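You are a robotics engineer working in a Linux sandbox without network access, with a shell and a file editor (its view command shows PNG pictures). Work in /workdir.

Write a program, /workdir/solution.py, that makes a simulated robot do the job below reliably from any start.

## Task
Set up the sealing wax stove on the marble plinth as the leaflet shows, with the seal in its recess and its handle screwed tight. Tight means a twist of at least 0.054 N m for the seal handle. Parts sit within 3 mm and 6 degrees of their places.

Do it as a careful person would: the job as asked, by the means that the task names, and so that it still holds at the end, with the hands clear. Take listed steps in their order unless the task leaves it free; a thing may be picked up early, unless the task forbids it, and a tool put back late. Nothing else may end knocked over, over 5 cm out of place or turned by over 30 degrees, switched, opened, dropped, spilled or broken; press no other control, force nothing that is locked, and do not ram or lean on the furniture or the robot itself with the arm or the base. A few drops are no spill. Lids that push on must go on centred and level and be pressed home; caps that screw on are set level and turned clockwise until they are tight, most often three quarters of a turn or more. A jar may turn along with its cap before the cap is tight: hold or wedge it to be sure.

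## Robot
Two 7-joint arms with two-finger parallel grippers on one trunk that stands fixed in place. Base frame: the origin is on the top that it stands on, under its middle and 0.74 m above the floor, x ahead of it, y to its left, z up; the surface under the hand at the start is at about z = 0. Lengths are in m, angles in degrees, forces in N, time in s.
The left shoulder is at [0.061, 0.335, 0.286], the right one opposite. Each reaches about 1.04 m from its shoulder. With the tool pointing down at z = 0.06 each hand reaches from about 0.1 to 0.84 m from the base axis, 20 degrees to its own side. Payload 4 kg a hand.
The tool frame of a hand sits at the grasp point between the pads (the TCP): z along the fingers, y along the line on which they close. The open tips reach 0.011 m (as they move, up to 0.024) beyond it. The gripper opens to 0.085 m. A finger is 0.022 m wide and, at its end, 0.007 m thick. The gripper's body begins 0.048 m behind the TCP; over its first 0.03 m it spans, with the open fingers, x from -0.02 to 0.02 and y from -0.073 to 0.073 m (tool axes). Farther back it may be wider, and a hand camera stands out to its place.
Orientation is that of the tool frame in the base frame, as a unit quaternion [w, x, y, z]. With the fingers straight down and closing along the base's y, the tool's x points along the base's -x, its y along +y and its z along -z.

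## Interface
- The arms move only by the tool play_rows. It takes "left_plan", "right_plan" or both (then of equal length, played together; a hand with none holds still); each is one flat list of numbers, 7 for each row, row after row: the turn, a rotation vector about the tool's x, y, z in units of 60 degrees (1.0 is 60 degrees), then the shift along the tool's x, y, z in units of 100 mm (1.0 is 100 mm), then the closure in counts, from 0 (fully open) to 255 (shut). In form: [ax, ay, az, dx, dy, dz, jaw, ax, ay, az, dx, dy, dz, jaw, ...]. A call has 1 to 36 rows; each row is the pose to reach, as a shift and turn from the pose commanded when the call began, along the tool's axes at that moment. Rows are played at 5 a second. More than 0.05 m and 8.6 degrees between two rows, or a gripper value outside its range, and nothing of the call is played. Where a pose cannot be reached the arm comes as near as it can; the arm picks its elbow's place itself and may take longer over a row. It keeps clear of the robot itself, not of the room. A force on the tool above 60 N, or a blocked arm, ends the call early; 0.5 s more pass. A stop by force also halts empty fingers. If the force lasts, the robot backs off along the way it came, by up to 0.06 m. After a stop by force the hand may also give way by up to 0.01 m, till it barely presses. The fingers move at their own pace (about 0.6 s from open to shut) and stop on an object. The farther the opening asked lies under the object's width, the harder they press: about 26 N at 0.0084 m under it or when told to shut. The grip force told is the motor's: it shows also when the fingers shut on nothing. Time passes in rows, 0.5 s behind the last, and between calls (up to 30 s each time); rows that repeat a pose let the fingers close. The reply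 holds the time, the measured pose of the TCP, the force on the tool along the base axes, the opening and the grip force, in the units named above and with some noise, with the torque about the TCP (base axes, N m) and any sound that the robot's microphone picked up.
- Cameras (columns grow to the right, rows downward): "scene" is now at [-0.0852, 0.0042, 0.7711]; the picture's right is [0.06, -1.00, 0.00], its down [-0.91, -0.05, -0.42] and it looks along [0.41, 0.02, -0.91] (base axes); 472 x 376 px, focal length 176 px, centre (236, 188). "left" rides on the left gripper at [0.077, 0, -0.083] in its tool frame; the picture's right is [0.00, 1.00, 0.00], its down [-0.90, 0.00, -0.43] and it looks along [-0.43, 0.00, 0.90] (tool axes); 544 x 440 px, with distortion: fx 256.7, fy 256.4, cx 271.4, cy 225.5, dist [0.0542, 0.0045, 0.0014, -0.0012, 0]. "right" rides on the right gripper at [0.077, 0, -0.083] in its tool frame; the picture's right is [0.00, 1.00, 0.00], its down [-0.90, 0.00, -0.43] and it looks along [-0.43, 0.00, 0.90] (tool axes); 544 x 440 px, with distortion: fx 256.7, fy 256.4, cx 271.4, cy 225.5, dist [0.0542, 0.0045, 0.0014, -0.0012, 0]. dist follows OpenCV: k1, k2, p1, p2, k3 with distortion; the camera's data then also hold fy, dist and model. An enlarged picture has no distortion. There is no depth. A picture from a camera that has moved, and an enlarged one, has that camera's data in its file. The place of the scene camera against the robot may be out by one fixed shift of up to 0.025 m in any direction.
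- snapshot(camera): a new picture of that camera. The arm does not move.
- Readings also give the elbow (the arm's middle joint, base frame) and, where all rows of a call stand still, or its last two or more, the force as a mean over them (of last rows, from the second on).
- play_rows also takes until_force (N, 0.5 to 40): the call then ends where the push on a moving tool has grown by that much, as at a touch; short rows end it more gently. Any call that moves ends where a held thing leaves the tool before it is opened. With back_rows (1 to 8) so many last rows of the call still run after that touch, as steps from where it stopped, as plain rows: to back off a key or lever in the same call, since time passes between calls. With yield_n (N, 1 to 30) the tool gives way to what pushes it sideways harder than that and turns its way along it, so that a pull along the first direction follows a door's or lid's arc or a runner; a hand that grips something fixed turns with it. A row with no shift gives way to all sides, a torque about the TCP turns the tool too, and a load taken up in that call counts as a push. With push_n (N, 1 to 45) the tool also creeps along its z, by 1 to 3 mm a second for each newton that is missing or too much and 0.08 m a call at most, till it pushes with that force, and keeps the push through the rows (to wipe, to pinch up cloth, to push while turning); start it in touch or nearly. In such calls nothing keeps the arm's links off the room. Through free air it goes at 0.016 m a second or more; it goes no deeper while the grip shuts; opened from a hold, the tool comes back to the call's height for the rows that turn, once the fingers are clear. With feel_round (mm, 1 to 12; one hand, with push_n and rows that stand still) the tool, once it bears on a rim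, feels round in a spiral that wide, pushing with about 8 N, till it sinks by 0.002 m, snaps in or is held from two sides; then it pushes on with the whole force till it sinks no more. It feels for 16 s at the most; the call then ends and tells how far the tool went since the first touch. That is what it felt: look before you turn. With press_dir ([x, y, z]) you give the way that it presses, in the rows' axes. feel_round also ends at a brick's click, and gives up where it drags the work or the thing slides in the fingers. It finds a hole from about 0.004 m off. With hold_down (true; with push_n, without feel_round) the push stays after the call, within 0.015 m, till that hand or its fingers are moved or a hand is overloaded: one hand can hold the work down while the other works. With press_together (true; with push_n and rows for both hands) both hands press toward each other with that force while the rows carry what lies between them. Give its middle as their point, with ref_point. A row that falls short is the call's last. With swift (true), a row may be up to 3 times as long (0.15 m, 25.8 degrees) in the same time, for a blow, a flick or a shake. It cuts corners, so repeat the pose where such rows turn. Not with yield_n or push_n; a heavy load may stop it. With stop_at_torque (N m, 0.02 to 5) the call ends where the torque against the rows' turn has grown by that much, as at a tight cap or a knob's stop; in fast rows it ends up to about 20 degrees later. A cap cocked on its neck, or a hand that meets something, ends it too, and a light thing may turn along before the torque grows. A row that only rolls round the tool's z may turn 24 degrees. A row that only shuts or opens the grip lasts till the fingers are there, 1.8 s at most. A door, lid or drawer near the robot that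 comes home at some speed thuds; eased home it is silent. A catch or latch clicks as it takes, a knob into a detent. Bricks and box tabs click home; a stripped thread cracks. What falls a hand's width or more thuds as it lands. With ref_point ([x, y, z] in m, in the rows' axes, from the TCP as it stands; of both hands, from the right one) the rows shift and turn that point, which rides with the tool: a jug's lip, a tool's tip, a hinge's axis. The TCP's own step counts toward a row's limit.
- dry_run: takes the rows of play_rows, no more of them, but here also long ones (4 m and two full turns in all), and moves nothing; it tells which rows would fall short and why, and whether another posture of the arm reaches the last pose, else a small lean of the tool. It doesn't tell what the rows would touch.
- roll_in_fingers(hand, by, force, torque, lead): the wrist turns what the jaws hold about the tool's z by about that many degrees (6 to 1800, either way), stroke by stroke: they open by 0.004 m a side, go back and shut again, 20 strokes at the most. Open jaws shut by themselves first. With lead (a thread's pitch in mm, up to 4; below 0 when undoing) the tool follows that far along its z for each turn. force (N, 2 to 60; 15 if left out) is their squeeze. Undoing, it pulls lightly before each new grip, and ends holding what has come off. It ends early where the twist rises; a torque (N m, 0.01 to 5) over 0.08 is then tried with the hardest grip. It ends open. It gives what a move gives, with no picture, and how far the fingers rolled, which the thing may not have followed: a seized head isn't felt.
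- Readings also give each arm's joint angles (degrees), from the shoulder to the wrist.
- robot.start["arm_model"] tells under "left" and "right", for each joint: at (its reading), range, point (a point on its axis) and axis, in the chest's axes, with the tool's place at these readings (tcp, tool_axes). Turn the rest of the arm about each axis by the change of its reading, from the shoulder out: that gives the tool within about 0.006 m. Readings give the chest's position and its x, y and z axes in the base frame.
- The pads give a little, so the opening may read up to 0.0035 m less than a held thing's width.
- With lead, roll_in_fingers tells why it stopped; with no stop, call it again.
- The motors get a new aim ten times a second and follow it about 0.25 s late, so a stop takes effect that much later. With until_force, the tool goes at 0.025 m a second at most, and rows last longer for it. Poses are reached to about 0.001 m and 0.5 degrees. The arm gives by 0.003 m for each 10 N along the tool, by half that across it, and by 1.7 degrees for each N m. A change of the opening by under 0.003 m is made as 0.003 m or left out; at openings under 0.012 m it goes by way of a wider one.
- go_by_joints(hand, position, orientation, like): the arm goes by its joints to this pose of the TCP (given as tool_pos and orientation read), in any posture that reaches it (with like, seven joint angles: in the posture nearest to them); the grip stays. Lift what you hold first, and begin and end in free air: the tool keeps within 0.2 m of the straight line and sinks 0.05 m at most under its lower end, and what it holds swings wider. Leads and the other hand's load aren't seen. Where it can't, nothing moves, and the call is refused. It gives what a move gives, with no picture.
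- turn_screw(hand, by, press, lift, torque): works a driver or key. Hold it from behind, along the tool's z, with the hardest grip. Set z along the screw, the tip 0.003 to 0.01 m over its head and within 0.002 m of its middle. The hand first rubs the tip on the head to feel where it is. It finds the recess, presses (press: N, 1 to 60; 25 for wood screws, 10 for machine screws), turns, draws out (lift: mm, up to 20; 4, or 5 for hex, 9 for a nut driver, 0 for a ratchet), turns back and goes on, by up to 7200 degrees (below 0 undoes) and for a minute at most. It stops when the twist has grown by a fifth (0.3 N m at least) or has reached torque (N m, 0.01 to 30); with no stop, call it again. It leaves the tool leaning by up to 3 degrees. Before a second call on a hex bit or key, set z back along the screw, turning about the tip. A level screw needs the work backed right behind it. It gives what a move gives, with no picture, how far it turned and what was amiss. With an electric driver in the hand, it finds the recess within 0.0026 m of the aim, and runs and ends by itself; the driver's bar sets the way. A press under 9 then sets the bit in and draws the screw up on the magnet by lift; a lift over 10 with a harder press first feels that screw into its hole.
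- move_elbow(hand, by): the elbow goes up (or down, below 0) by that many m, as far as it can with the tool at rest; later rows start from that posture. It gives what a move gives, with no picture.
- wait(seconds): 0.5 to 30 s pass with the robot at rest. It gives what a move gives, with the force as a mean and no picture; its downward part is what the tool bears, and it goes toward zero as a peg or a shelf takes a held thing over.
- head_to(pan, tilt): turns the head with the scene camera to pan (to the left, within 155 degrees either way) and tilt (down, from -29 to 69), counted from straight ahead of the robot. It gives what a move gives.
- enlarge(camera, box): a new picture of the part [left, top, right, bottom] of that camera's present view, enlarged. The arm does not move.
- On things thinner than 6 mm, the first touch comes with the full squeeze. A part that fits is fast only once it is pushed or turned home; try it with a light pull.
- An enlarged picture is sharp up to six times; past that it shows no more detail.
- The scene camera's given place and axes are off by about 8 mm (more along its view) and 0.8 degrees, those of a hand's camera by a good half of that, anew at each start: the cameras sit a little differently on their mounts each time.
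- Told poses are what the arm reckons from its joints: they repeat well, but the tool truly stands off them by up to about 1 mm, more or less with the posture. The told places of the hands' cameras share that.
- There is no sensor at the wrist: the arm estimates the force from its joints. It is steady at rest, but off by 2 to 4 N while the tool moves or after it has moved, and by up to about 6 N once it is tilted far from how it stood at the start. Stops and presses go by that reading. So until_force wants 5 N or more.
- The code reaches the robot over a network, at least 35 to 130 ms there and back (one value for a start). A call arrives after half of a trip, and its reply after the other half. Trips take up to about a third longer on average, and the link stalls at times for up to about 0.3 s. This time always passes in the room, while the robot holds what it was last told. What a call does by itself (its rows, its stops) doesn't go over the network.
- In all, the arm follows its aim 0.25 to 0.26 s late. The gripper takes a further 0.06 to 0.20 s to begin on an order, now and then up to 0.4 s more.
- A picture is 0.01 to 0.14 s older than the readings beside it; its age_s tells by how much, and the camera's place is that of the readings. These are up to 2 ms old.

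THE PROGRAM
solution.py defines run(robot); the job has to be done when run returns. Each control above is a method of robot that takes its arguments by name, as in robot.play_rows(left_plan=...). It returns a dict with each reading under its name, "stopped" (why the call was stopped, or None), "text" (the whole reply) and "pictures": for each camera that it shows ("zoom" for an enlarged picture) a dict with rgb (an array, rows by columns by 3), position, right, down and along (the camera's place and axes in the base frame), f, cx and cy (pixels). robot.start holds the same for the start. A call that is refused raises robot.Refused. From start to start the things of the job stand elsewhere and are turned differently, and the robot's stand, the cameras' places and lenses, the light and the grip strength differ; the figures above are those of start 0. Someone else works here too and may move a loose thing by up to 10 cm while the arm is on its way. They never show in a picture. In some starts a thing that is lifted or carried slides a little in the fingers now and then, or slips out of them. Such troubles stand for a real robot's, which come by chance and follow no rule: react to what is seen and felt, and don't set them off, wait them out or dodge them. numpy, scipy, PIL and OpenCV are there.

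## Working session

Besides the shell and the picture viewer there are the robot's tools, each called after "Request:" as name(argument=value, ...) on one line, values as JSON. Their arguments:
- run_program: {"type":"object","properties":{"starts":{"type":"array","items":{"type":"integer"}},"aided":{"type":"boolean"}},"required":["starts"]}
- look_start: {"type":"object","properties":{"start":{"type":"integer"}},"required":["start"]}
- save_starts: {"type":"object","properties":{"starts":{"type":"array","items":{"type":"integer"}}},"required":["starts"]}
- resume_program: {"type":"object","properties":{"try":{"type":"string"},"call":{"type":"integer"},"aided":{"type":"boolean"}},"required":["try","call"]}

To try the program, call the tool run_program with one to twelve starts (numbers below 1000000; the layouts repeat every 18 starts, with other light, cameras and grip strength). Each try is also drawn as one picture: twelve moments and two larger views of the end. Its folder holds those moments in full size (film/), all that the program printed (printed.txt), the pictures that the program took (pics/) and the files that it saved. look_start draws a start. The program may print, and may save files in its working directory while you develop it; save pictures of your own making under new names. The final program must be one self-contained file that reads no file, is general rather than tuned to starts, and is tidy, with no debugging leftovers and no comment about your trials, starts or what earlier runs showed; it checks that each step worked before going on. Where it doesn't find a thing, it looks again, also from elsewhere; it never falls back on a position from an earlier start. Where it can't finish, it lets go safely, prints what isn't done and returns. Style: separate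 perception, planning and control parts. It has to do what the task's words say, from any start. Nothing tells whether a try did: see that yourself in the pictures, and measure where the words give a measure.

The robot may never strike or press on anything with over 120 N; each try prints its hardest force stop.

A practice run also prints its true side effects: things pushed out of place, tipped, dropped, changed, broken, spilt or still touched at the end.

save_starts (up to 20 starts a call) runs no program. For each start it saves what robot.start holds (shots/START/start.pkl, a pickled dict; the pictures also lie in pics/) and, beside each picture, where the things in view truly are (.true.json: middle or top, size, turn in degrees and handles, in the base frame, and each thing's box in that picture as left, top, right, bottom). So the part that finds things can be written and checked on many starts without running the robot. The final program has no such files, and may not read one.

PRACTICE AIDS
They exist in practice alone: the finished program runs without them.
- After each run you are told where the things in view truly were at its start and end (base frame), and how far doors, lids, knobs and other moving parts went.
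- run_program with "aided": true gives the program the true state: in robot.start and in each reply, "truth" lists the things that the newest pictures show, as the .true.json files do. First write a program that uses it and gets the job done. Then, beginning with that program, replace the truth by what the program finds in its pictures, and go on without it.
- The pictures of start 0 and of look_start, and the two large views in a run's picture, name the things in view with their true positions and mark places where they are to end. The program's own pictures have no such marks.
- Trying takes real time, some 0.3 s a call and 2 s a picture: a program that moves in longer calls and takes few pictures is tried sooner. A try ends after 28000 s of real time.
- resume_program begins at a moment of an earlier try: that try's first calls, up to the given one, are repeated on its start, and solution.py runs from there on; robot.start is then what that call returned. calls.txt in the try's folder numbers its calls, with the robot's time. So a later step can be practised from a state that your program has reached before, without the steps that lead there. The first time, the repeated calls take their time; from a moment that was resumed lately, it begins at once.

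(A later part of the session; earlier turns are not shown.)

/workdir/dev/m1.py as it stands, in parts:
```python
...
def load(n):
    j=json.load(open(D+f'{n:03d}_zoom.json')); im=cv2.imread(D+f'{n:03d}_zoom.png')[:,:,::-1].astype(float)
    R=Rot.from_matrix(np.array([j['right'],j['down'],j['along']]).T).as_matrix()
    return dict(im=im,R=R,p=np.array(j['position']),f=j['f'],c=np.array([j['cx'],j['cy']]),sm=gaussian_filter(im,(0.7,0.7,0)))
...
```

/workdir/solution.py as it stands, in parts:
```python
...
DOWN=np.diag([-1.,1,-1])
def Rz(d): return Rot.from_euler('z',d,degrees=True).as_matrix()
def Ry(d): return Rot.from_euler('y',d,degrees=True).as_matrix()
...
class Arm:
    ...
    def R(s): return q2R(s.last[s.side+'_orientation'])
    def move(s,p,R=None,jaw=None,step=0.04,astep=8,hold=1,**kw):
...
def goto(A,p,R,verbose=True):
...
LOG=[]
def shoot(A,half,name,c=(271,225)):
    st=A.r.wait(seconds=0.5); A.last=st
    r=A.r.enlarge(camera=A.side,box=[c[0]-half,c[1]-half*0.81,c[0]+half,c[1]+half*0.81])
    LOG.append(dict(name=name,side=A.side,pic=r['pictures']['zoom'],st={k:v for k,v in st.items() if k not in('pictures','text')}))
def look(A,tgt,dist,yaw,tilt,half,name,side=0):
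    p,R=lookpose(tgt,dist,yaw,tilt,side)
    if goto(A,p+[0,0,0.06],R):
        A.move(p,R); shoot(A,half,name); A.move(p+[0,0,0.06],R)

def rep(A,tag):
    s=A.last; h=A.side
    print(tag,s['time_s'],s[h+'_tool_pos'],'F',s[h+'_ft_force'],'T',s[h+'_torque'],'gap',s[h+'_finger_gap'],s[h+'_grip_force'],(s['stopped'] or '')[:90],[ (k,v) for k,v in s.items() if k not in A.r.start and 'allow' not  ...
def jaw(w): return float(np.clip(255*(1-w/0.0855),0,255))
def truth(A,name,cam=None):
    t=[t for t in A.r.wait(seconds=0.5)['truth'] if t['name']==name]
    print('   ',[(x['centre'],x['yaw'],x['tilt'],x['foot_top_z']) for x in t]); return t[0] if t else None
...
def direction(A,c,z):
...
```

```bash
cd /workdir; cat dev/lib0.py dev/kin0.py; cat solution.py | tail -150
```

```text
import numpy as np, cv2, pickle
from scipy.spatial.transform import Rotation as Rot
def q2R(q): return Rot.from_quat([q[1],q[2],q[3],q[0]]).as_matrix()
def R2q(R):
    q=Rot.from_matrix(R).as_quat(); return [float(q[3]),float(q[0]),float(q[1]),float(q[2])]
DOWN=np.diag([-1.,1,-1])
def Rz(d): return Rot.from_euler('z',d,degrees=True).as_matrix()
def Ry(d): return Rot.from_euler('y',d,degrees=True).as_matrix()
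def Rx(d): return Rot.from_euler('x',d,degrees=True).as_matrix()
class Arm:
    def __init__(s,robot,side):
        s.r=robot; s.side=side; s.last=robot.start; s.jaw=0; s.cmd=None
    @property
    def p(s): return np.array(s.last[s.side+'_tool_pos'])
    @property
    def R(s): return q2R(s.last[s.side+'_orientation'])
    def move(s,p,R=None,jaw=None,step=0.04,astep=8,hold=1,**kw):
        p=np.array(p,float); R=s.R if R is None else R
        if jaw is not None: s.jaw=jaw
        while True:
            p0,R0=(s.p,s.R) if s.cmd is None else s.cmd
            d=R0.T@(p-p0); rv=Rot.from_matrix(R0.T@R).as_rotvec(degrees=True)
            n=max(1,int(np.ceil(max(np.linalg.norm(d)/step,np.linalg.norm(rv)/astep))))
            rows=[]
            for i in range(1,min(n,34)+1): rows+=list(rv*i/n/60)+list(d*i/n/0.1)+[s.jaw]
            rows+=rows[-7:]*hold
            s.last=s.r.play_rows(**{s.side+'_plan':[float(x) for x in rows]},**kw)
            k=min(n,34)/n; s.cmd=None if s.last['stopped'] else (p0+R0@d*k,R0@Rot.from_rotvec(rv*k,degrees=True).as_matrix())
            if n<=34 or s.last['stopped']: return s.last
def rodr(a,t):
    K=np.array([[0,-a[2],a[1]],[a[2],0,-a[0]],[-a[1],a[0],0]])
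    return np.eye(3)+np.sin(t)[:,None,None]*K+(1-np.cos(t))[:,None,None]*(K@K)
class Chain:
    def __init__(s,start,side):
        m=start['arm_model'][side]; c=np.array(start['chest position'])
        s.q0=np.radians(m['at']); s.lim=np.radians(m['range']); s.pt=np.array(m['point'])+c
        s.ax=np.array(m['axis']); s.ax/=np.linalg.norm(s.ax,axis=1)[:,None]
        s.tcp=np.array(m['tcp'])+c; s.R0=Rot.from_matrix(np.array(m['tool_axes']).T).as_matrix()
    def fk(s,q):
        n=len(q); R=np.tile(np.eye(3),(n,1,1)); t=np.zeros((n,3)); P=[];A=[]
        for i in range(7):
            P.append(R@s.pt[i]+t); A.append(R@s.ax[i])
            R=R@rodr(s.ax[i],q[:,i]-s.q0[i]); t=P[-1]-R@s.pt[i]
        return R@s.tcp+t,R@s.R0,np.stack(P,1),np.stack(A,1)
    def ik(s,p,R,q,it=40):
        q=q.copy()
        for k in range(it):
            pp,RR,P,A=s.fk(q)
            e=np.hstack([p-pp,0.3*Rot.from_matrix(R@RR.transpose(0,2,1)).as_rotvec()])
            J=np.concatenate([np.cross(A,pp[:,None]-P),0.3*A],2).transpose(0,2,1)
            dq=(J.transpose(0,2,1)@np.linalg.solve(J@J.transpose(0,2,1)+1e-3*np.eye(6),e[...,None]))[...,0]
            dq*=np.minimum(1,0.6/(np.abs(dq).max(1,keepdims=True)+1e-9))
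            q+=dq
            q[:,::2]=(q[:,::2]+np.pi)%(2*np.pi)-np.pi
        ok=(np.linalg.norm(e,axis=1)<1e-3)
        marg=np.degrees(np.minimum(q-s.lim[:,0],s.lim[:,1]-q).min(1))
        return q,ok,marg,P
def goto(A,p,R,verbose=True):
    ch=Chain(A.r.start,A.side); rng=np.random.default_rng(0)
    cur=np.radians(A.last[A.side+'_joint angles'])
    seeds=cur+rng.normal(size=(150,7))*np.array([.8,.3,.8,.2,1,.5,2])
    q,ok,marg,P=ch.ik(np.array(p),R,seeds)
    cost=np.abs(q-cur).max(1)*10-np.minimum(marg,25)*2-P[:,3,2]*150+np.where(ok&(marg>2),0,1e6)
    i=np.argmin(cost)
    if cost[i]>1e5: print('no ik',p); return False
    try:
        t=A.last['time_s']
        A.last=A.r.go_by_joints(hand=A.side,position=[float(x) for x in p],orientation=R2q(R),like=[float(x) for x in np.degrees(q[i])])
        A.cmd=None
        if verbose: print('goto',np.round(np.degrees(q[i])),A.last[A.side+'_joint angles'],np.round(A.p-p,4),A.last['stopped'],round(A.last['time_s']-t,1))
        return True
    except A.r.Refused as e:
        print('refused',e); return False
def lookpose(tgt,dist,yaw,tilt,side=0):
    R=Rz(yaw)@Rx(side)@Ry(25.4-tilt)@DOWN; al=R@np.array([-0.43,0,0.903])
    return np.array(tgt)-al*dist-R@np.array([0.077,0,-0.083]),R
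LOG=[]
def shoot(A,half,name,c=(271,225)):
    st=A.r.wait(seconds=0.5); A.last=st
    r=A.r.enlarge(camera=A.side,box=[c[0]-half,c[1]-half*0.81,c[0]+half,c[1]+half*0.81])
    LOG.append(dict(name=name,side=A.side,pic=r['pictures']['zoom'],st={k:v for k,v in st.items() if k not in('pictures','text')}))
def look(A,tgt,dist,yaw,tilt,half,name,side=0):
    p,R=lookpose(tgt,dist,yaw,tilt,side)
    if goto(A,p+[0,0,0.06],R):
        A.move(p,R); shoot(A,half,name); A.move(p+[0,0,0.06],R)

def rep(A,tag):
    s=A.last; h=A.side
    print(tag,s['time_s'],s[h+'_tool_pos'],'F',s[h+'_ft_force'],'T',s[h+'_torque'],'gap',s[h+'_finger_gap'],s[h+'_grip_force'],(s['stopped'] or '')[:90],[ (k,v) for k,v in s.items() if k not in A.r.start and 'allow' not in k and 'stopped' not in k and 'mean' not in k])
def jaw(w): return float(np.clip(255*(1-w/0.0855),0,255))
def truth(A,name,cam=None):
    t=[t for t in A.r.wait(seconds=0.5)['truth'] if t['name']==name]
    print('   ',[(x['centre'],x['yaw'],x['tilt'],x['foot_top_z']) for x in t]); return t[0] if t else None
def back(pic,u,z):
    d=pic['along']+pic['right']*(u[0]-pic['cx'])/pic['f']+pic['down']*(u[1]-pic['cy'])/pic['f']
    return pic['position']+d*(z-pic['position'][2])/d[2]
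class Arm:
    def __init__(s,robot,side):
        s.r=robot; s.side=side; s.last=robot.start; s.jaw=0; s.cmd=None
    @property
    def p(s): return np.array(s.last[s.side+'_tool_pos'])
    @property
    def R(s): return q2R(s.last[s.side+'_orientation'])
    def move(s,p,R=None,jaw=None,step=0.04,astep=8,hold=1,**kw):
        p=np.array(p,float); R=s.R if R is None else R
        if jaw is not None: s.jaw=jaw
        while True:
            p0,R0=(s.p,s.R) if s.cmd is None else s.cmd
            d=R0.T@(p-p0); rv=Rot.from_matrix(R0.T@R).as_rotvec(degrees=True)
            n=max(1,int(np.ceil(max(np.linalg.norm(d)/step,np.linalg.norm(rv)/astep))))
            rows=[]
            for i in range(1,min(n,34)+1): rows+=list(rv*i/n/60)+list(d*i/n/0.1)+[s.jaw]
            rows+=rows[-7:]*hold
            s.last=s.r.play_rows(**{s.side+'_plan':[float(x) for x in rows]},**kw)
            k=min(n,34)/n; s.cmd=None if s.last['stopped'] else (p0+R0@d*k,R0@Rot.from_rotvec(rv*k,degrees=True).as_matrix())
            if n<=34 or s.last['stopped']: return s.last
def rodr(a,t):
    K=np.array([[0,-a[2],a[1]],[a[2],0,-a[0]],[-a[1],a[0],0]])
    return np.eye(3)+np.sin(t)[:,None,None]*K+(1-np.cos(t))[:,None,None]*(K@K)
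class Chain:
    def __init__(s,start,side):
        m=start['arm_model'][side]; c=np.array(start['chest position'])
        s.q0=np.radians(m['at']); s.lim=np.radians(m['range']); s.pt=np.array(m['point'])+c
        s.ax=np.array(m['axis']); s.ax/=np.linalg.norm(s.ax,axis=1)[:,None]
        s.tcp=np.array(m['tcp'])+c; s.R0=Rot.from_matrix(np.array(m['tool_axes']).T).as_matrix()
    def fk(s,q):
        n=len(q); R=np.tile(np.eye(3),(n,1,1)); t=np.zeros((n,3)); P=[];A=[]
        for i in range(7):
            P.append(R@s.pt[i]+t); A.append(R@s.ax[i])
            R=R@rodr(s.ax[i],q[:,i]-s.q0[i]); t=P[-1]-R@s.pt[i]
        return R@s.tcp+t,R@s.R0,np.stack(P,1),np.stack(A,1)
    def ik(s,p,R,q,it=40):
        q=q.copy()
        for k in range(it):
            pp,RR,P,A=s.fk(q)
            e=np.hstack([p-pp,0.3*Rot.from_matrix(R@RR.transpose(0,2,1)).as_rotvec()])
            J=np.concatenate([np.cross(A,pp[:,None]-P),0.3*A],2).transpose(0,2,1)
            dq=(J.transpose(0,2,1)@np.linalg.solve(J@J.transpose(0,2,1)+1e-3*np.eye(6),e[...,None]))[...,0]
            dq*=np.minimum(1,0.6/(np.abs(dq).max(1,keepdims=True)+1e-9))
            q+=dq
            q[:,::2]=(q[:,::2]+np.pi)%(2*np.pi)-np.pi
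        ok=(np.linalg.norm(e,axis=1)<1e-3)
        marg=np.degrees(np.minimum(q-s.lim[:,0],s.lim[:,1]-q).min(1))
        return q,ok,marg,P
def goto(A,p,R,verbose=True):
    ch=Chain(A.r.start,A.side); rng=np.random.default_rng(0)
    cur=np.radians(A.last[A.side+'_joint angles'])
    seeds=cur+rng.normal(size=(150,7))*np.array([.8,.3,.8,.2,1,.5,2])
    q,ok,marg,P=ch.ik(np.array(p),R,seeds)
    cost=np.abs(q-cur).max(1)*10-np.minimum(marg,25)*2-P[:,3,2]*150+np.where(ok&(marg>2),0,1e6)
    i=np.argmin(cost)
    if cost[i]>1e5: print('no ik',p); return False
    try:
        t=A.last['time_s']
        A.last=A.r.go_by_joints(hand=A.side,position=[float(x) for x in p],orientation=R2q(R),like=[float(x) for x in np.degrees(q[i])])
        A.cmd=None
        if verbose: print('goto',np.round(np.degrees(q[i])),A.last[A.side+'_joint angles'],np.round(A.p-p,4),A.last['stopped'],round(A.last['time_s']-t,1))
        return True
    except A.r.Refused as e:
        print('refused',e); return False
def lookpose(tgt,dist,yaw,tilt,side=0):
    R=Rz(yaw)@Rx(side)@Ry(25.4-tilt)@DOWN; al=R@np.array([-0.43,0,0.903])
    return np.array(tgt)-al*dist-R@np.array([0.077,0,-0.083]),R
LOG=[]
def shoot(A,half,name,c=(271,225)):
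    st=A.r.wait(seconds=0.5); A.last=st
    r=A.r.enlarge(camera=A.side,box=[c[0]-half,c[1]-half*0.81,c[0]+half,c[1]+half*0.81])
    LOG.append(dict(name=name,side=A.side,pic=r['pictures']['zoom'],st={k:v for k,v in st.items() if k not in('pictures','text')}))
def look(A,tgt,dist,yaw,tilt,half,name,side=0):
    p,R=lookpose(tgt,dist,yaw,tilt,side)
    if goto(A,p+[0,0,0.06],R):
        A.move(p,R); shoot(A,half,name); A.move(p+[0,0,0.06],R)

def rep(A,tag):
    s=A.last; h=A.side
    print(tag,s['time_s'],s[h+'_tool_pos'],'F',s[h+'_ft_force'],'T',s[h+'_torque'],'gap',s[h+'_finger_gap'],s[h+'_grip_force'],(s['stopped'] or '')[:90],[ (k,v) for k,v in s.items() if k not in A.r.start and 'allow' not in k and 'stopped' not in k and 'mean' not in k])
def jaw(w): return float(np.clip(255*(1-w/0.0855),0,255))
def truth(A,name,cam=None):
    t=[t for t in A.r.wait(seconds=0.5)['truth'] if t['name']==name]
    print('   ',[(x['centre'],x['yaw'],x['tilt'],x['foot_top_z']) for x in t]); return t[0] if t else None
def back(pic,u,z):
    d=pic['along']+pic['right']*(u[0]-pic['cx'])/pic['f']+pic['down']*(u[1]-pic['cy'])/pic['f']
    return pic['position']+d*(z-pic['position'][2])/d[2]
def direction(A,c,z):
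    p,Q=lookpose(c,0.2,0,0); A.move(p,Q); shoot(A,80,'top')
    pic=LOG[-1]['pic']; hsv=cv2.cvtColor(pic['rgb'],cv2.COLOR_RGB2HSV)
    m=((hsv[...,0]<30)&(hsv[...,1]>70)).astype(np.uint8)
    n,lab,st,ce=cv2.connectedComponentsWithStats(cv2.morphologyEx(m,cv2.MORPH_OPEN,np.ones((5,5))))
    k=1+np.argmax(st[1:,4]/(1+np.linalg.norm(ce[1:]-[272,221],axis=1)/30))
    v,u=np.nonzero(lab==k); U=np.c_[u,v].astype(float); mu=U.mean(0); e=np.linalg.eigh(np.cov(U.T))[1][:,1]
    t=(U-mu)@e
    if t.max()<-t.min(): e=-e
    d=back(pic,mu+e*50,z)-back(pic,mu,z); return d/np.linalg.norm(d)
def run(robot):
  L=Arm(robot,'left'); R=Arm(robot,'right')
  T={t['name']:t for t in robot.start['truth']}
  try:
    pl=T['marble plinth']; ax=Rz(pl['yaw'])[:,0]; rec=np.array(pl['centre'])+0.052*ax; rec=rec[:2]
    w90=lambda a:(a+45)%90-45
    if abs(pl['yaw']-69)<2:
        # spoon geometry
        L.move([0.35,0.3,0.3])
        sp=T['melting spoon']; a=Rz(sp['yaw'])[:,0]; c=np.array(sp['centre'])
        p,Q=lookpose(c,0.22,0,0); R.move(p,Q); shoot(R,90,'spoon')
        g=c-0.03*a; g[2]=0.05; Q=Rz(sp['yaw'])@DOWN
        R.move(g+[0,0,0.05],Q,jaw=jaw(0.03)); R.move(g,Q); R.move(g,Q,jaw=255,hold=0); rep(R,'grip'); R.move(g+[0,0,0.1],Q); shoot(R,200,'held',(271,230))
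        Q=DOWN; R.move([0.33,-0.1,0.22],Q)
        p,Q2=lookpose([0.355,-0.1,0.195],0.18,-90,88); goto(L,p,Q2); shoot(L,90,'side')
        R.move([0.33,-0.1,0.22],Ry(0)@Rx(35)@DOWN); shoot(L,90,'side')
        return
    L.move([0.35,0.35,0.3])
    h=T['square seal head']; c=np.array(h['centre'])[:2]; Q=Rz(w90(h['yaw']))@DOWN
    R.move([*c,0.12],Q,jaw=jaw(0.04)); R.move([*c,0.043],Q); R.move([*c,0.043],Q,jaw=255,hold=0); rep(R,'head')
    R.move([*c,0.1],Q); Q=Rz(w90(pl['yaw']))@DOWN; R.move([*rec,0.1],Q); R.move([*rec,0.072],Q); shoot(R,70,'heldhead',(271,290))
    R.move([*rec,0.055],Q,step=0.004,hold=0,until_force=6); rep(R,'down')
    if R.p[2]>0.065:
        R.last=robot.play_rows(right_plan=[0,0,0,0,0,0,255]*3,push_n=12,feel_round=3); R.cmd=None; rep(R,'feel')
    R.move(R.p,Q,jaw=jaw(0.04),hold=0); R.move([*rec,0.12],Q); shoot(R,50,'head',(271,250)); truth(R,'square seal head')
    hd=T['seal handle']; c=np.array(hd['centre']); d=direction(R,c,0.022); c=np.array(truth(R,'seal handle')['centre']); yaw=np.degrees(np.arctan2(d[1],d[0])); print('dir',yaw)
    al=35
    k=c-d*0.022; k[2]=0.0245
    Q=Rz(yaw)@Ry(-al)@DOWN; g=k-Q[:,2]*0.017
    if not goto(R,g-Q[:,2]*0.08,Q):
        Q=Q@Rz(180); goto(R,g-Q[:,2]*0.08,Q)
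    R.move(g,Q,jaw=jaw(0.042)); R.move(g,Q,jaw=255,hold=0); rep(R,'handle'); R.move(g+[0,0,0.15],Q); shoot(R,130,'heldhandle',(271,240))
    axis=d*np.cos(np.radians(6))+[0,0,-np.sin(np.radians(6))]
    foot=Q.T@(k+axis*0.0595-g)
    up=Rot.from_rotvec(np.cross(axis,[0,0,-1])/np.linalg.norm(np.cross(axis,[0,0,-1]))*np.radians(84)).as_matrix()@Q
    for want in (90,pl['yaw']+180,pl['yaw']+120,pl['yaw']-120):
        Q2=Rz(want-np.degrees(np.arctan2(up[1,2],up[0,2])))@up
        if abs((want-pl['yaw'])%360-180)<100 and goto(R,np.array([*rec,0.15])-Q2@foot,Q2): break
    R.move(np.array([*rec,0.063])-Q2@foot,Q2); shoot(R,90,'overstud',(271,200))
    R.move(np.array([*rec,0.04])-Q2@foot,Q2,step=0.004,hold=0,until_force=6); rep(R,'down'); print('foot',R.p+Q2@foot); shoot(R,90,'onstud',(271,200)); truth(R,'seal handle')
    p=R.p; R.move(p,Q2,jaw=jaw(0.045),hold=0); R.move(p-Q2[:,2]*0.05,Q2); R.move(p-Q2[:,2]*0.05+[0,0,0.08],Q2); t=truth(R,'seal handle')
    Q=Rz(pl['yaw']+180)@DOWN
    if not goto(R,[*rec,0.2],Q): Q=Q@Rz(180); goto(R,[*rec,0.2],Q)
    shoot(R,80,'standing',(271,250)); t=truth(R,'seal handle')
    z=t['foot_top_z'][1]-0.008
    R.move([*rec,z],Q,jaw=jaw(0.04)); rep(R,'above')
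    for i in range(3):
        R.last=robot.roll_in_fingers(hand='right',by=720,lead=1.25,force=15,torque=0.1); R.cmd=None; rep(R,'roll'); print(R.last['text'].split('head pan')[1]); 
        shoot(R,110,'rolled',(271,290)); truth(R,'seal handle')
        if 'twist' in R.last['text']: break
    R.move([*rec,0.2],Q)
  finally:
    pickle.dump(LOG,open('log.pkl','wb'))
```

View /workdir/start0/pics/000_scene.png

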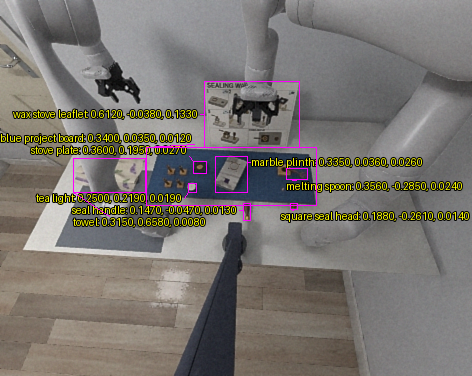

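```bash
cd /workdir; cat dev/show.py; cat runs/008_start1/printed.txt | cut -c1-420; python3 -c "
import json,glob
for s in range(18):
    T={}
    for f in glob.glob(f'shots/{s}/pics/*.true.json'):
        d=json.load(open(f)); d=d if isinstance(d,list) else d.get('things',d)
        for t in d: T[t['name']]=t
    print(s,' | '.join(f\"{n[:14]} {T[n]['centre'][0]:.3f},{T[n]['centre'][1]:.3f},{T[n]['centre'][2]:.3f} y{T[n].get('yaw',0):.0f} t{T[n].get('tilt',0):.0f}\" for n in ('marble plinth','tea light','square seal head','seal handle','melting spoon') if n in T))
print(list(T))
"
```

```text
import sys,pickle,cv2,numpy as np
def grid(ims,fn='dev/v.png',cols=3,size=(544,442)):
    ims=[cv2.resize(i,size,interpolation=cv2.INTER_AREA) for i in ims]
    while len(ims)%cols: ims.append(ims[0]*0)
    cv2.imwrite(fn,np.vstack([np.hstack(ims[i:i+cols]) for i in range(0,len(ims),cols)]))
def label(im,t):
    im=np.ascontiguousarray(im); cv2.putText(im,t,(4,22),0,0.8,(0,0,255),2); return im
head 7.4 [0.2134, -0.2291, 0.123] F [-0.1, 0.1, -0.7] T [-0.32, -0.05, 0.08] gap 0.0 32.5  []
down 14.8 [0.414, -0.1068, 0.1343] F [0.9, 1.1, 0.2] T [-0.49, 0.15, 0.15] gap 0.0 32.8  []
feel 36.5 [0.4138, -0.1041, 0.0587] F [-4.2, -1.4, 8.0] T [-0.4, -0.13, -0.09] gap 0.0 34.8  [('the right tool went since the first touch', [0.0, 0.0028, 0.0])]
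    [([0.205, -0.23, 0.025], -61.0, 0, [0.011, 0.038])]
    [([0.239, -0.317, 0.024], 70.0, 84, [0.001, 0.047])]
dir 146.16009162026515
goto [ -2.  37.  23. 113. -20.  69.   5.] [-3.0, 37.2, 22.2, 113.3, -19.7, 68.8, 4.5] [-0.0001  0.0003  0.    ] None 8.7
handle 60.5 [0.2672, -0.3321, 0.0391] F [5.1, 6.6, 0.1] T [0.08, -0.15, -0.2] gap 0.0333 45.2  []
goto [-31.  27. -37. 121. -49.  47. 125.] [-31.3, 27.0, -36.5, 120.6, -48.9, 47.1, 125.6] [ 0.     -0.0003  0.0003] None 8.9
down 76.5 [0.4037, -0.1179, 0.1096] F [0.9, -0.9, -1.1] T [0.01, -0.25, 0.19] gap 0.0285 44.8  []
foot [ 0.4037     -0.10506994  0.038947  ]
    [([0.404, -0.105, 0.074], -121.0, 3, [0.036, 0.113])]
    [([0.405, -0.104, 0.067], -123.0, 0, [0.029, 0.104])]
goto [  -6.   32.  -58.  101. -150.  -64.   98.] [-5.7, 32.6, -58.8, 101.0, -149.3, -64.3, 98.0] [-0.0003  0.0005  0.0001] None 7.7
    [([0.405, -0.104, 0.067], -123.0, 0, [0.029, 0.104])]
above 93.9 [0.4037, -0.1049, 0.0955] F [0.7, -0.4, 0.6] T [-0.11, 0.04, 0.04] gap 0.04 0.1  []
roll 143.1 [0.4043, -0.1035, 0.0961] F [0.4, -1.3, -0.7] T [-0.15, -0.05, 0.13] gap 0.0411 0.0  [('fingers rolled', 720.0), ('strokes', 5)]
, tilt: [-1.7, 65.9]
fingers rolled: 720.0
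strokes: 5
    [([0.404, -0.105, 0.067], -124.0, 0, [0.029, 0.104])]
roll 204.4 [0.4058, -0.102, 0.0966] F [0.5, 0.8, -0.2] T [-0.33, 0.13, -0.11] gap 0.0407 0.0  [('fingers rolled', 720.0), ('strokes', 6)]
, tilt: [-1.7, 65.9]
fingers rolled: 720.0
strokes: 6
    [([0.406, -0.102, 0.067], -124.0, 0, [0.029, 0.104])]
roll 265.9 [0.4042, -0.1019, 0.097] F [1.1, 1.1, -0.4] T [-0.21, 0.11, -0.08] gap 0.0414 0.0  [('fingers rolled', 720.0), ('strokes', 6)]
, tilt: [-1.7, 65.9]
fingers rolled: 720.0
strokes: 6
    [([0.404, -0.102, 0.067], -123.0, 0, [0.029, 0.104])]
0 marble plinth 0.335,0.036,0.026 y160 t0 | tea light 0.250,0.219,0.019 y139 t0 | square seal he 0.188,-0.261,0.014 y88 t0 | seal handle 0.147,-0.047,0.013 y-99 t84 | melting spoon 0.356,-0.285,0.024 y-109 t1
1 marble plinth 0.355,-0.088,0.026 y-19 t0 | tea light 0.208,0.042,0.019 y45 t0 | square seal he 0.205,-0.230,0.025 y-61 t0 | seal handle 0.236,-0.321,0.024 y142 t84 | melting spoon 0.394,-0.325,0.024 y-31 t1
2 marble plinth 0.332,-0.134,0.026 y-166 t0 | tea light 0.154,0.175,0.019 y-91 t0 | square seal he 0.163,-0.112,0.025 y31 t0 | seal handle 0.220,-0.371,0.024 y-122 t84 | melting spoon 0.343,-0.280,0.019 y-34 t9
3 marble plinth 0.321,-0.135,0.026 y166 t0 | tea light 0.436,-0.030,0.019 y86 t0 | square seal he 0.164,-0.116,0.014 y19 t0 | seal handle 0.152,-0.310,0.013 y-124 t84 | melting spoon 0.302,-0.312,0.019 y102 t9
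4 marble plinth 0.300,-0.065,0.026 y-90 t0 | tea light 0.421,-0.048,0.019 y-111 t0 | square seal he 0.266,-0.188,0.025 y110 t0 | seal handle 0.221,-0.358,0.024 y-86 t84 | melting spoon 0.295,-0.390,0.019 y-90 t9
5 marble plinth 0.341,-0.147,0.026 y-179 t0 | tea light 0.310,-0.038,0.019 y-23 t0 | square seal he 0.171,-0.287,0.014 y138 t0 | seal handle 0.131,-0.166,0.013 y-116 t84 | melting spoon 0.417,-0.323,0.024 y-43 t1
6 marble plinth 0.375,-0.087,0.026 y1 t0 | tea light 0.426,0.010,0.019 y31 t0 | square seal he 0.188,-0.070,0.019 y111 t35 | seal handle 0.159,-0.144,0.013 y-135 t84 | melting spoon 0.319,-0.385,0.019 y99 t9
7 marble plinth 0.300,-0.144,0.026 y-114 t0 | tea light 0.215,0.086,0.019 y-174 t0 | square seal he 0.189,-0.290,0.020 y124 t34 | seal handle 0.251,-0.378,0.024 y33 t84 | melting spoon 0.399,-0.342,0.027 y-94 t0
8 marble plinth 0.354,-0.061,0.026 y38 t0 | tea light 0.406,0.207,0.019 y-168 t0 | square seal he 0.176,-0.194,0.014 y111 t0 | seal handle 0.244,-0.346,0.024 y69 t84 | melting spoon 0.316,-0.354,0.019 y-63 t9
9 marble plinth 0.290,-0.156,0.026 y69 t0 | tea light 0.161,0.082,0.019 y-43 t0 | square seal he 0.151,-0.092,0.025 y145 t0 | seal handle 0.196,-0.288,0.024 y-12 t84 | melting spoon 0.339,-0.345,0.025 y-5 t2
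10 marble plinth 0.358,-0.150,0.026 y-20 t0 | tea light 0.400,0.153,0.019 y120 t0 | square seal he 0.238,-0.320,0.025 y-143 t0 | seal handle 0.168,-0.347,0.017 y85 t97 | melting spoon 0.393,-0.391,0.024 y-72 t1
11 marble plinth 0.300,0.035,0.026 y-90 t0 | tea light 0.399,0.095,0.019 y-96 t0 | square seal he 0.162,-0.114,0.011 y-86 t126 | seal handle 0.275,-0.185,0.024 y-79 t84 | melting spoon 0.448,-0.260,0.019 y75 t9
12 marble plinth 0.327,-0.201,0.026 y-19 t0 | tea light 0.403,0.172,0.019 y-167 t0 | square seal he 0.162,-0.113,0.014 y75 t0 | seal handle 0.129,-0.331,0.013 y-20 t84 | melting spoon 0.283,-0.397,0.019 y41 t9
13 marble plinth 0.383,-0.130,0.026 y-170 t0 | tea light 0.424,0.012,0.019 y34 t0 | square seal he 0.174,-0.054,0.012 y26 t90 | seal handle 0.163,-0.145,0.013 y-161 t84 | melting spoon 0.398,-0.325,0.024 y-76 t1
14 marble plinth 0.298,0.004,0.026 y91 t0 | tea light 0.213,0.257,0.019 y-114 t0 | square seal he 0.214,-0.275,0.025 y131 t0 | seal handle 0.173,-0.230,0.018 y-121 t76 | melting spoon 0.483,-0.219,0.015 y167 t17
15 marble plinth 0.275,-0.066,0.026 y162 t0 | tea light 0.429,-0.022,0.019 y-85 t0 | square seal he 0.162,-0.298,0.011 y-176 t126 | seal handle 0.155,-0.349,0.013 y131 t85 | melting spoon 0.470,-0.371,0.015 y149 t17
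16 marble plinth 0.380,-0.207,0.026 y149 t0 | tea light 0.211,0.044,0.019 y-34 t0 | square seal he 0.173,-0.111,0.012 y159 t90 | seal handle 0.189,-0.342,0.017 y-168 t98 | melting spoon 0.298,-0.474,0.019 y-42 t9
17 marble plinth 0.303,-0.198,0.026 y-59 t0 | tea light 0.341,-0.052,0.019 y-3 t0 | square seal he 0.138,-0.138,0.020 y121 t36 | seal handle 0.112,-0.201,0.013 y-102 t84 | melting spoon 0.350,-0.473,0.019 y119 t9
['marble plinth', 'tea light', 'brass pillar', 'stove plate', 'melting spoon', 'square seal head', 'seal handle', 'wax stove leaflet', 'blue project board']
```

Request:
save_starts(starts=[22,40,58])

```text
shots/22: start.pkl, pics/000_scene.true.json, pics/000_right.true.json, pics/000_left.true.json
shots/40: start.pkl, pics/000_scene.true.json, pics/000_right.true.json, pics/000_left.true.json
shots/58: start.pkl, pics/000_scene.true.json, pics/000_right.true.json, pics/000_left.true.json
```

```bash
cd /workdir; cat runs/008_start4/printed.txt | cut -c1-300; python3 -c "
import pickle
for s in (4,22,40,58):
    try:
        d=pickle.load(open(f'shots/{s}/start.pkl','rb')); print(s,d['pictures']['scene']['f'],d['right_tool_pos'],d['left_tool_pos'])
    except Exception as e: print(e)
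d=pickle.load(open('shots/4/start.pkl','rb')); print(d['arm_model'])
"
```

```text
head 7.5 [0.2658, -0.1886, 0.0429] F [1.2, -0.1, -0.9] T [-0.25, 0.11, -0.11] gap 0.0239 44.9  []
down 13.9 [0.3001, -0.1171, 0.0608] F [1.0, 0.1, 2.3] T [-0.05, 0.36, 0.03] gap 0.0239 44.6 stopped in row 5 (right hand): the force on the tool changed by as much as was asked; the  []
    [([0.3, -0.117, 0.043], 90.0, 0, [0.029, 0.056])]
    [([0.226, -0.358, 0.024], -13.0, 84, [0.001, 0.047])]
dir -88.85220011738862
goto [ -94.  -35. -130.  136.    2.   42.   52.] [-92.3, -36.1, -128.3, 135.8, 0.3, 42.0, 54.3] [-0.      0.0002 -0.0002] None 7.6
handle 32.5 [0.2251, -0.3265, 0.0384] F [-1.8, 0.7, 1.4] T [0.18, -0.3, 0.25] gap 0.0289 44.7  []
refused it found no way there; nothing moved
refused it found no way there; nothing moved
no ik [ 0.28888884 -0.12341503  0.220653  ]
goto [  0.  35. -17.  99. -24.  85. 144.] [-0.8, 35.0, -18.0, 99.0, -23.7, 84.2, 142.9] [-0.      0.0002 -0.0001] None 6.8
down 46.3 [0.3114, -0.1236, 0.126] F [2.1, -0.1, 1.7] T [-0.05, 0.17, 0.12] gap 0.0289 44.3 stopped in row 4 (right hand): the force on the tool changed by as much as was asked; the  []
foot [ 0.30028884 -0.11718497  0.055347  ]
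    [([0.302, -0.118, 0.094], -8.0, 0, [0.056, 0.131])]
    [([0.472, -0.158, 0.021], -80.0, 74, [-0.008, 0.05])]
goto [-82. -31. -95. 116. 146. -65.  92.] [-81.5, -31.1, -94.3, 116.2, 145.4, -65.5, 92.5] [ 0.0003 -0.0003  0.    ] None 12.7
    [([0.472, -0.158, 0.021], -80.0, 74, [-0.008, 0.05])]
above 69.6 [0.3003, -0.1161, 0.0579] F [-3.8, -1.2, 47.0] T [-0.24, 0.63, 0.24] gap 0.0327 12.7  []
roll 81.3 [0.2984, -0.1163, 0.0591] F [0.3, 0.8, 0.4] T [-0.22, -0.08, 0.1] gap 0.0361 0.1 the twist at the wrist rose to the torque asked for [('fingers rolled', 2.0), ('strokes', 2)]
, tilt: [-9.9, 61.0]
fingers rolled: 2.0
strokes: 2
stopped: the twist at the wrist rose to the torque asked for
    [([0.472, -0.158, 0.021], -80.0, 74, [-0.008, 0.05])]
roll 95.3 [0.2986, -0.1158, 0.0591] F [-0.1, -0.4, -0.4] T [-0.04, 0.06, -0.08] gap 0.0361 0.2 the twist at the wrist rose to the torque asked for [('fingers rolled', 2.0), ('strokes', 2)]
, tilt: [-9.9, 61.0]
fingers rolled: 2.0
strokes: 2
stopped: the twist at the wrist rose to the torque asked for
    [([0.472, -0.158, 0.021], -80.0, 74, [-0.008, 0.05])]
roll 109.2 [0.2978, -0.1156, 0.0593] F [0.1, -0.2, 0.3] T [-0.08, 0.09, 0.06] gap 0.0361 0.0 the twist at the wrist rose to the torque asked for [('fingers rolled', 2.0), ('strokes', 2)]
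, tilt: [-9.9, 61.0]
fingers rolled: 2.0
strokes: 2
stopped: the twist at the wrist rose to the torque asked for
    [([0.472, -0.158, 0.021], -80.0, 74, [-0.008, 0.05])]
4 206.5 [0.4419, -0.128, 0.3426] [0.4477, 0.309, 0.2708]
22 230.7 [0.4531, -0.0771, 0.3512] [0.469, 0.275, 0.2748]
40 179.5 [0.4418, -0.1278, 0.3309] [0.4826, 0.25, 0.2848]
58 218.0 [0.4478, -0.1041, 0.3202] [0.4072, 0.2148, 0.2777]
{'left': {'at': [-24.31, 16.52, -35.28, 97.36, 10.09, 69.39, 166.59], 'range': [[-175.0, 175.0], [-126.0, 126.0], [-175.0, 175.0], [2.0, 145.0], [-175.0, 175.0], [-117.0, 117.0], [-175.0, 175.0]], 'point': [[0.06, 0.33, -0.1283], [0.0578, 0.3349, 0.0], [0.1097, 0.3653, 0.2017], [0.1631, 0.3838, 0.4045], [0.3517, 0.3322, 0.3319], [0.4481, 0.309, 0.2946], [0.4478, 0.3089, 0.1271]], 'axis': [[0.0, 0.0, -1.0], [-0.4116, 0.9113, 0.0], [0.2591, 0.117, 0.9587], [0.1686, 0.9719, -0.1642], [0.91, -0.2175, -0.353], [0.2323, 0.9726, -0.0002], [-0.0012, 0.0001, -1.0]], 'slides': [False, False, False, False, False, False, False], 'tcp': [0.4477, 0.3089, -0.0149], 'tool_axes': [[-1.0, 0.0005, 0.0012], [0.0005, 1.0, 0.0001], [-0.0012, 0.0001, -1.0]]}, 'right': {'at': [5.86, 19.36, -31.8, 79.48, 10.22, 83.93, 142.66], 'range': [[-175.0, 175.0], [-126.0, 126.0], [-175.0, 175.0], [2.0, 145.0], [-175.0, 175.0], [-117.0, 117.0], [-175.0, 175.0]], 'point': [[0.06, -0.33, -0.1283], [0.0605, -0.3353, 0.0], [0.1306, -0.3346, 0.1985], [0.1963, -0.3224, 0.3981], [0.3576, -0.1918, 0.3774], [0.4413, -0.1279, 0.3663], [0.4415, -0.1279, 0.1988]], 'axis': [[0.0, 0.0, 1.0], [-0.102, 0.9948, 0.0], [-0.3298, -0.0338, -0.9434], [-0.5813, 0.7947, 0.1747], [-0.7916, -0.602, 0.1049], [-0.6055, 0.7958, -0.0018], [-0.0018, 0.0009, 1.0]], 'slides': [False, False, False, False, False, False, False], 'tcp': [0.4418,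 -0.1281, 0.0568], 'tool_axes': [[-1.0, 0.0014, -0.0018], [0.0014, 1.0, -0.0009], [0.0018, -0.0009, -1.0]]}}
```

```bash
cd /workdir; cp solution.py dev/exp8.py; python3 - <<'E'
s=open('dev/exp8.py').read()
head=s[:s.index('def run(robot):')]
body='''
def full(A,name):
    t=[t for t in A.r.wait(seconds=0.5)['truth'] if t['name']==name]
    print('   ',t); return t[0] if t else None
def run(robot):
  L=Arm(robot,'left'); R=Arm(robot,'right')
  T={t['name']:t for t in robot.start['truth']}
  var={231:'A',180:'B',218:'C'}[int(robot.start['pictures']['scene']['f']+0.5)]; print('variant',var)
  try:
    pl=T['marble plinth']; ax=Rz(pl['yaw'])[:,0]; rec=np.array(pl['centre'])+0.052*ax; rec=rec[:2]
    w90=lambda a:(a+45)%90-45
    L.move([0.35,0.35,0.3])
    h=T['square seal head']; c=np.array(h['centre'])[:2]; Q=Rz(w90(h['yaw']))@DOWN
    R.move([*c,0.12],Q,jaw=jaw(0.04)); R.move([*c,0.043],Q); R.move([*c,0.043],Q,jaw=255,hold=0); rep(R,'head')
    R.move([*c,0.1],Q); Q=Rz(w90(pl['yaw']))@DOWN; R.move([*rec,0.1],Q); R.move([*rec,0.072],Q)
    R.move([*rec,0.055],Q,step=0.004,hold=0,until_force=6); rep(R,'down')
    if R.p[2]>0.065:
        R.last=robot.play_rows(right_plan=[0,0,0,0,0,0,255]*3,push_n=12,feel_round=3); R.cmd=None; rep(R,'feel')
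    R.move(R.p,Q,jaw=jaw(0.04),hold=0); R.move([*rec,0.12],Q); full(R,'square seal head')
    hd=T['seal handle']; c=np.array(hd['centre']); d=direction(R,c,0.022); c=np.array(truth(R,'seal handle')['centre']); yaw=np.degrees(np.arctan2(d[1],d[0])); print('dir',yaw)
    al=35
    k=c-d*0.022; k[2]=0.0245
    Q=Rz(yaw)@Ry(-al)@DOWN; g=k-Q[:,2]*0.017
    if not goto(R,g-Q[:,2]*0.08,Q):
        Q=Q@Rz(180); goto(R,g-Q[:,2]*0.08,Q)
    R.move(g,Q,jaw=jaw(0.042)); R.move(g,Q,jaw=255,hold=0); rep(R,'handle'); R.move(g+[0,0,0.15],Q)
    axis=d*np.cos(np.radians(6))+[0,0,-np.sin(np.radians(6))]
    foot=Q.T@(k+axis*0.0595-g)
    up=Rot.from_rotvec(np.cross(axis,[0,0,-1])/np.linalg.norm(np.cross(axis,[0,0,-1]))*np.radians(84)).as_matrix()@Q
    st=np.array([0.36,-0.19])
    for want in (30,50,10,70):
        Q2=Rz(want-np.degrees(np.arctan2(up[1,2],up[0,2])))@up
        if goto(R,np.array([*st,0.15])-Q2@foot,Q2): break
    R.move(np.array([*st,0.02])-Q2@foot,Q2)
    R.move(np.array([*st,0.0])-Q2@foot,Q2,step=0.004,hold=0,until_force=6); rep(R,'down'); print('foot',R.p+Q2@foot); truth(R,'seal handle')
    p=R.p; R.move(p,Q2,jaw=jaw(0.045),hold=0); R.move(p-Q2[:,2]*0.05,Q2); R.move(p-Q2[:,2]*0.05+[0,0,0.08],Q2); t=truth(R,'seal handle')
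    st=np.array(t['centre'][:2])
    Q=Rz(-20)@DOWN
    if not goto(R,[*st,0.17],Q): R.move([*st,0.17],Q)
    z=0.011+0.057+0.017
    R.move([*st,z],Q,jaw=jaw(0.04)); R.move([*st,z],Q,jaw=255,hold=0); rep(R,'grip'); full(R,'seal handle')
    R.move([*st,z+0.07],Q); shoot(R,110,'held',(271,260))
    off=np.array([0.002,0.001]) if var=='C' else np.zeros(2)
    R.move([*(rec+off),z+0.07],Q);  R.move([*(rec+off),z+0.05],Q); shoot(R,110,'over',(271,260)); full(R,'seal handle')
    R.move([*(rec+off),z+0.025],Q,step=0.003,hold=0,until_force=6); rep(R,'down'); print('foot z',R.p[2]-z+0.011); full(R,'seal handle')
    if var=='C':
        R.last=robot.play_rows(right_plan=[0,0,0,0,0,0,255]*3,push_n=10,feel_round=4); R.cmd=None; rep(R,'feel'); print('foot z',R.p[2]-z+0.011); full(R,'seal handle')
    if var=='B':
        for i in range(14):
            lim=R.last["right joints allow a turn about the tool's z of"]; print(lim)
            rows=[]
            for j in range(1,7): rows+=[0,0,j*15/60,0,0,0,255]
            R.last=robot.play_rows(right_plan=rows,push_n=5,stop_at_torque=0.08); R.cmd=None; rep(R,'turn'); print('foot z',R.p[2]-z+0.011, R.last['right_joint angles']); full(R,'seal handle'); 
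            if R.last['stopped']: 
                print(R.last['text']); full(R,'marble plinth'); break
            if i%2:
                p=R.p; R.move(p,R.R,jaw=jaw(0.04),hold=0); R.move(p,R.R@Rz(-90),astep=22,hold=0); R.move(p,R.R@Rz(-90),astep=22); R.move(p,R.R,jaw=255,hold=0)
        R.move(R.p,R.R,jaw=jaw(0.04),hold=0)
    else:
      for i in range(4):
        kw=dict(by=360,lead=1.25,force=6,torque=0.07) if var=='A' else dict(by=360,lead=1.25,force=15,torque=0.1)
        R.last=robot.roll_in_fingers(hand='right',**kw); R.cmd=None; rep(R,'roll'); print(R.last['text'].split('head pan')[1]); 
        full(R,'seal handle'); full(R,'marble plinth')
        if 'twist' in R.last['text']: break
    R.jaw=jaw(0.045); shoot(R,110,'rolled',(271,290)); R.move([*rec,0.2],R.R); full(R,'seal handle')
    look(R,[*rec,0.07],0.2,0,50,80,'end')
  finally:
    pickle.dump(LOG,open('log.pkl','wb'))
'''
open('solution.py','w').write(head+body)
E
```

```text
(no output)
```

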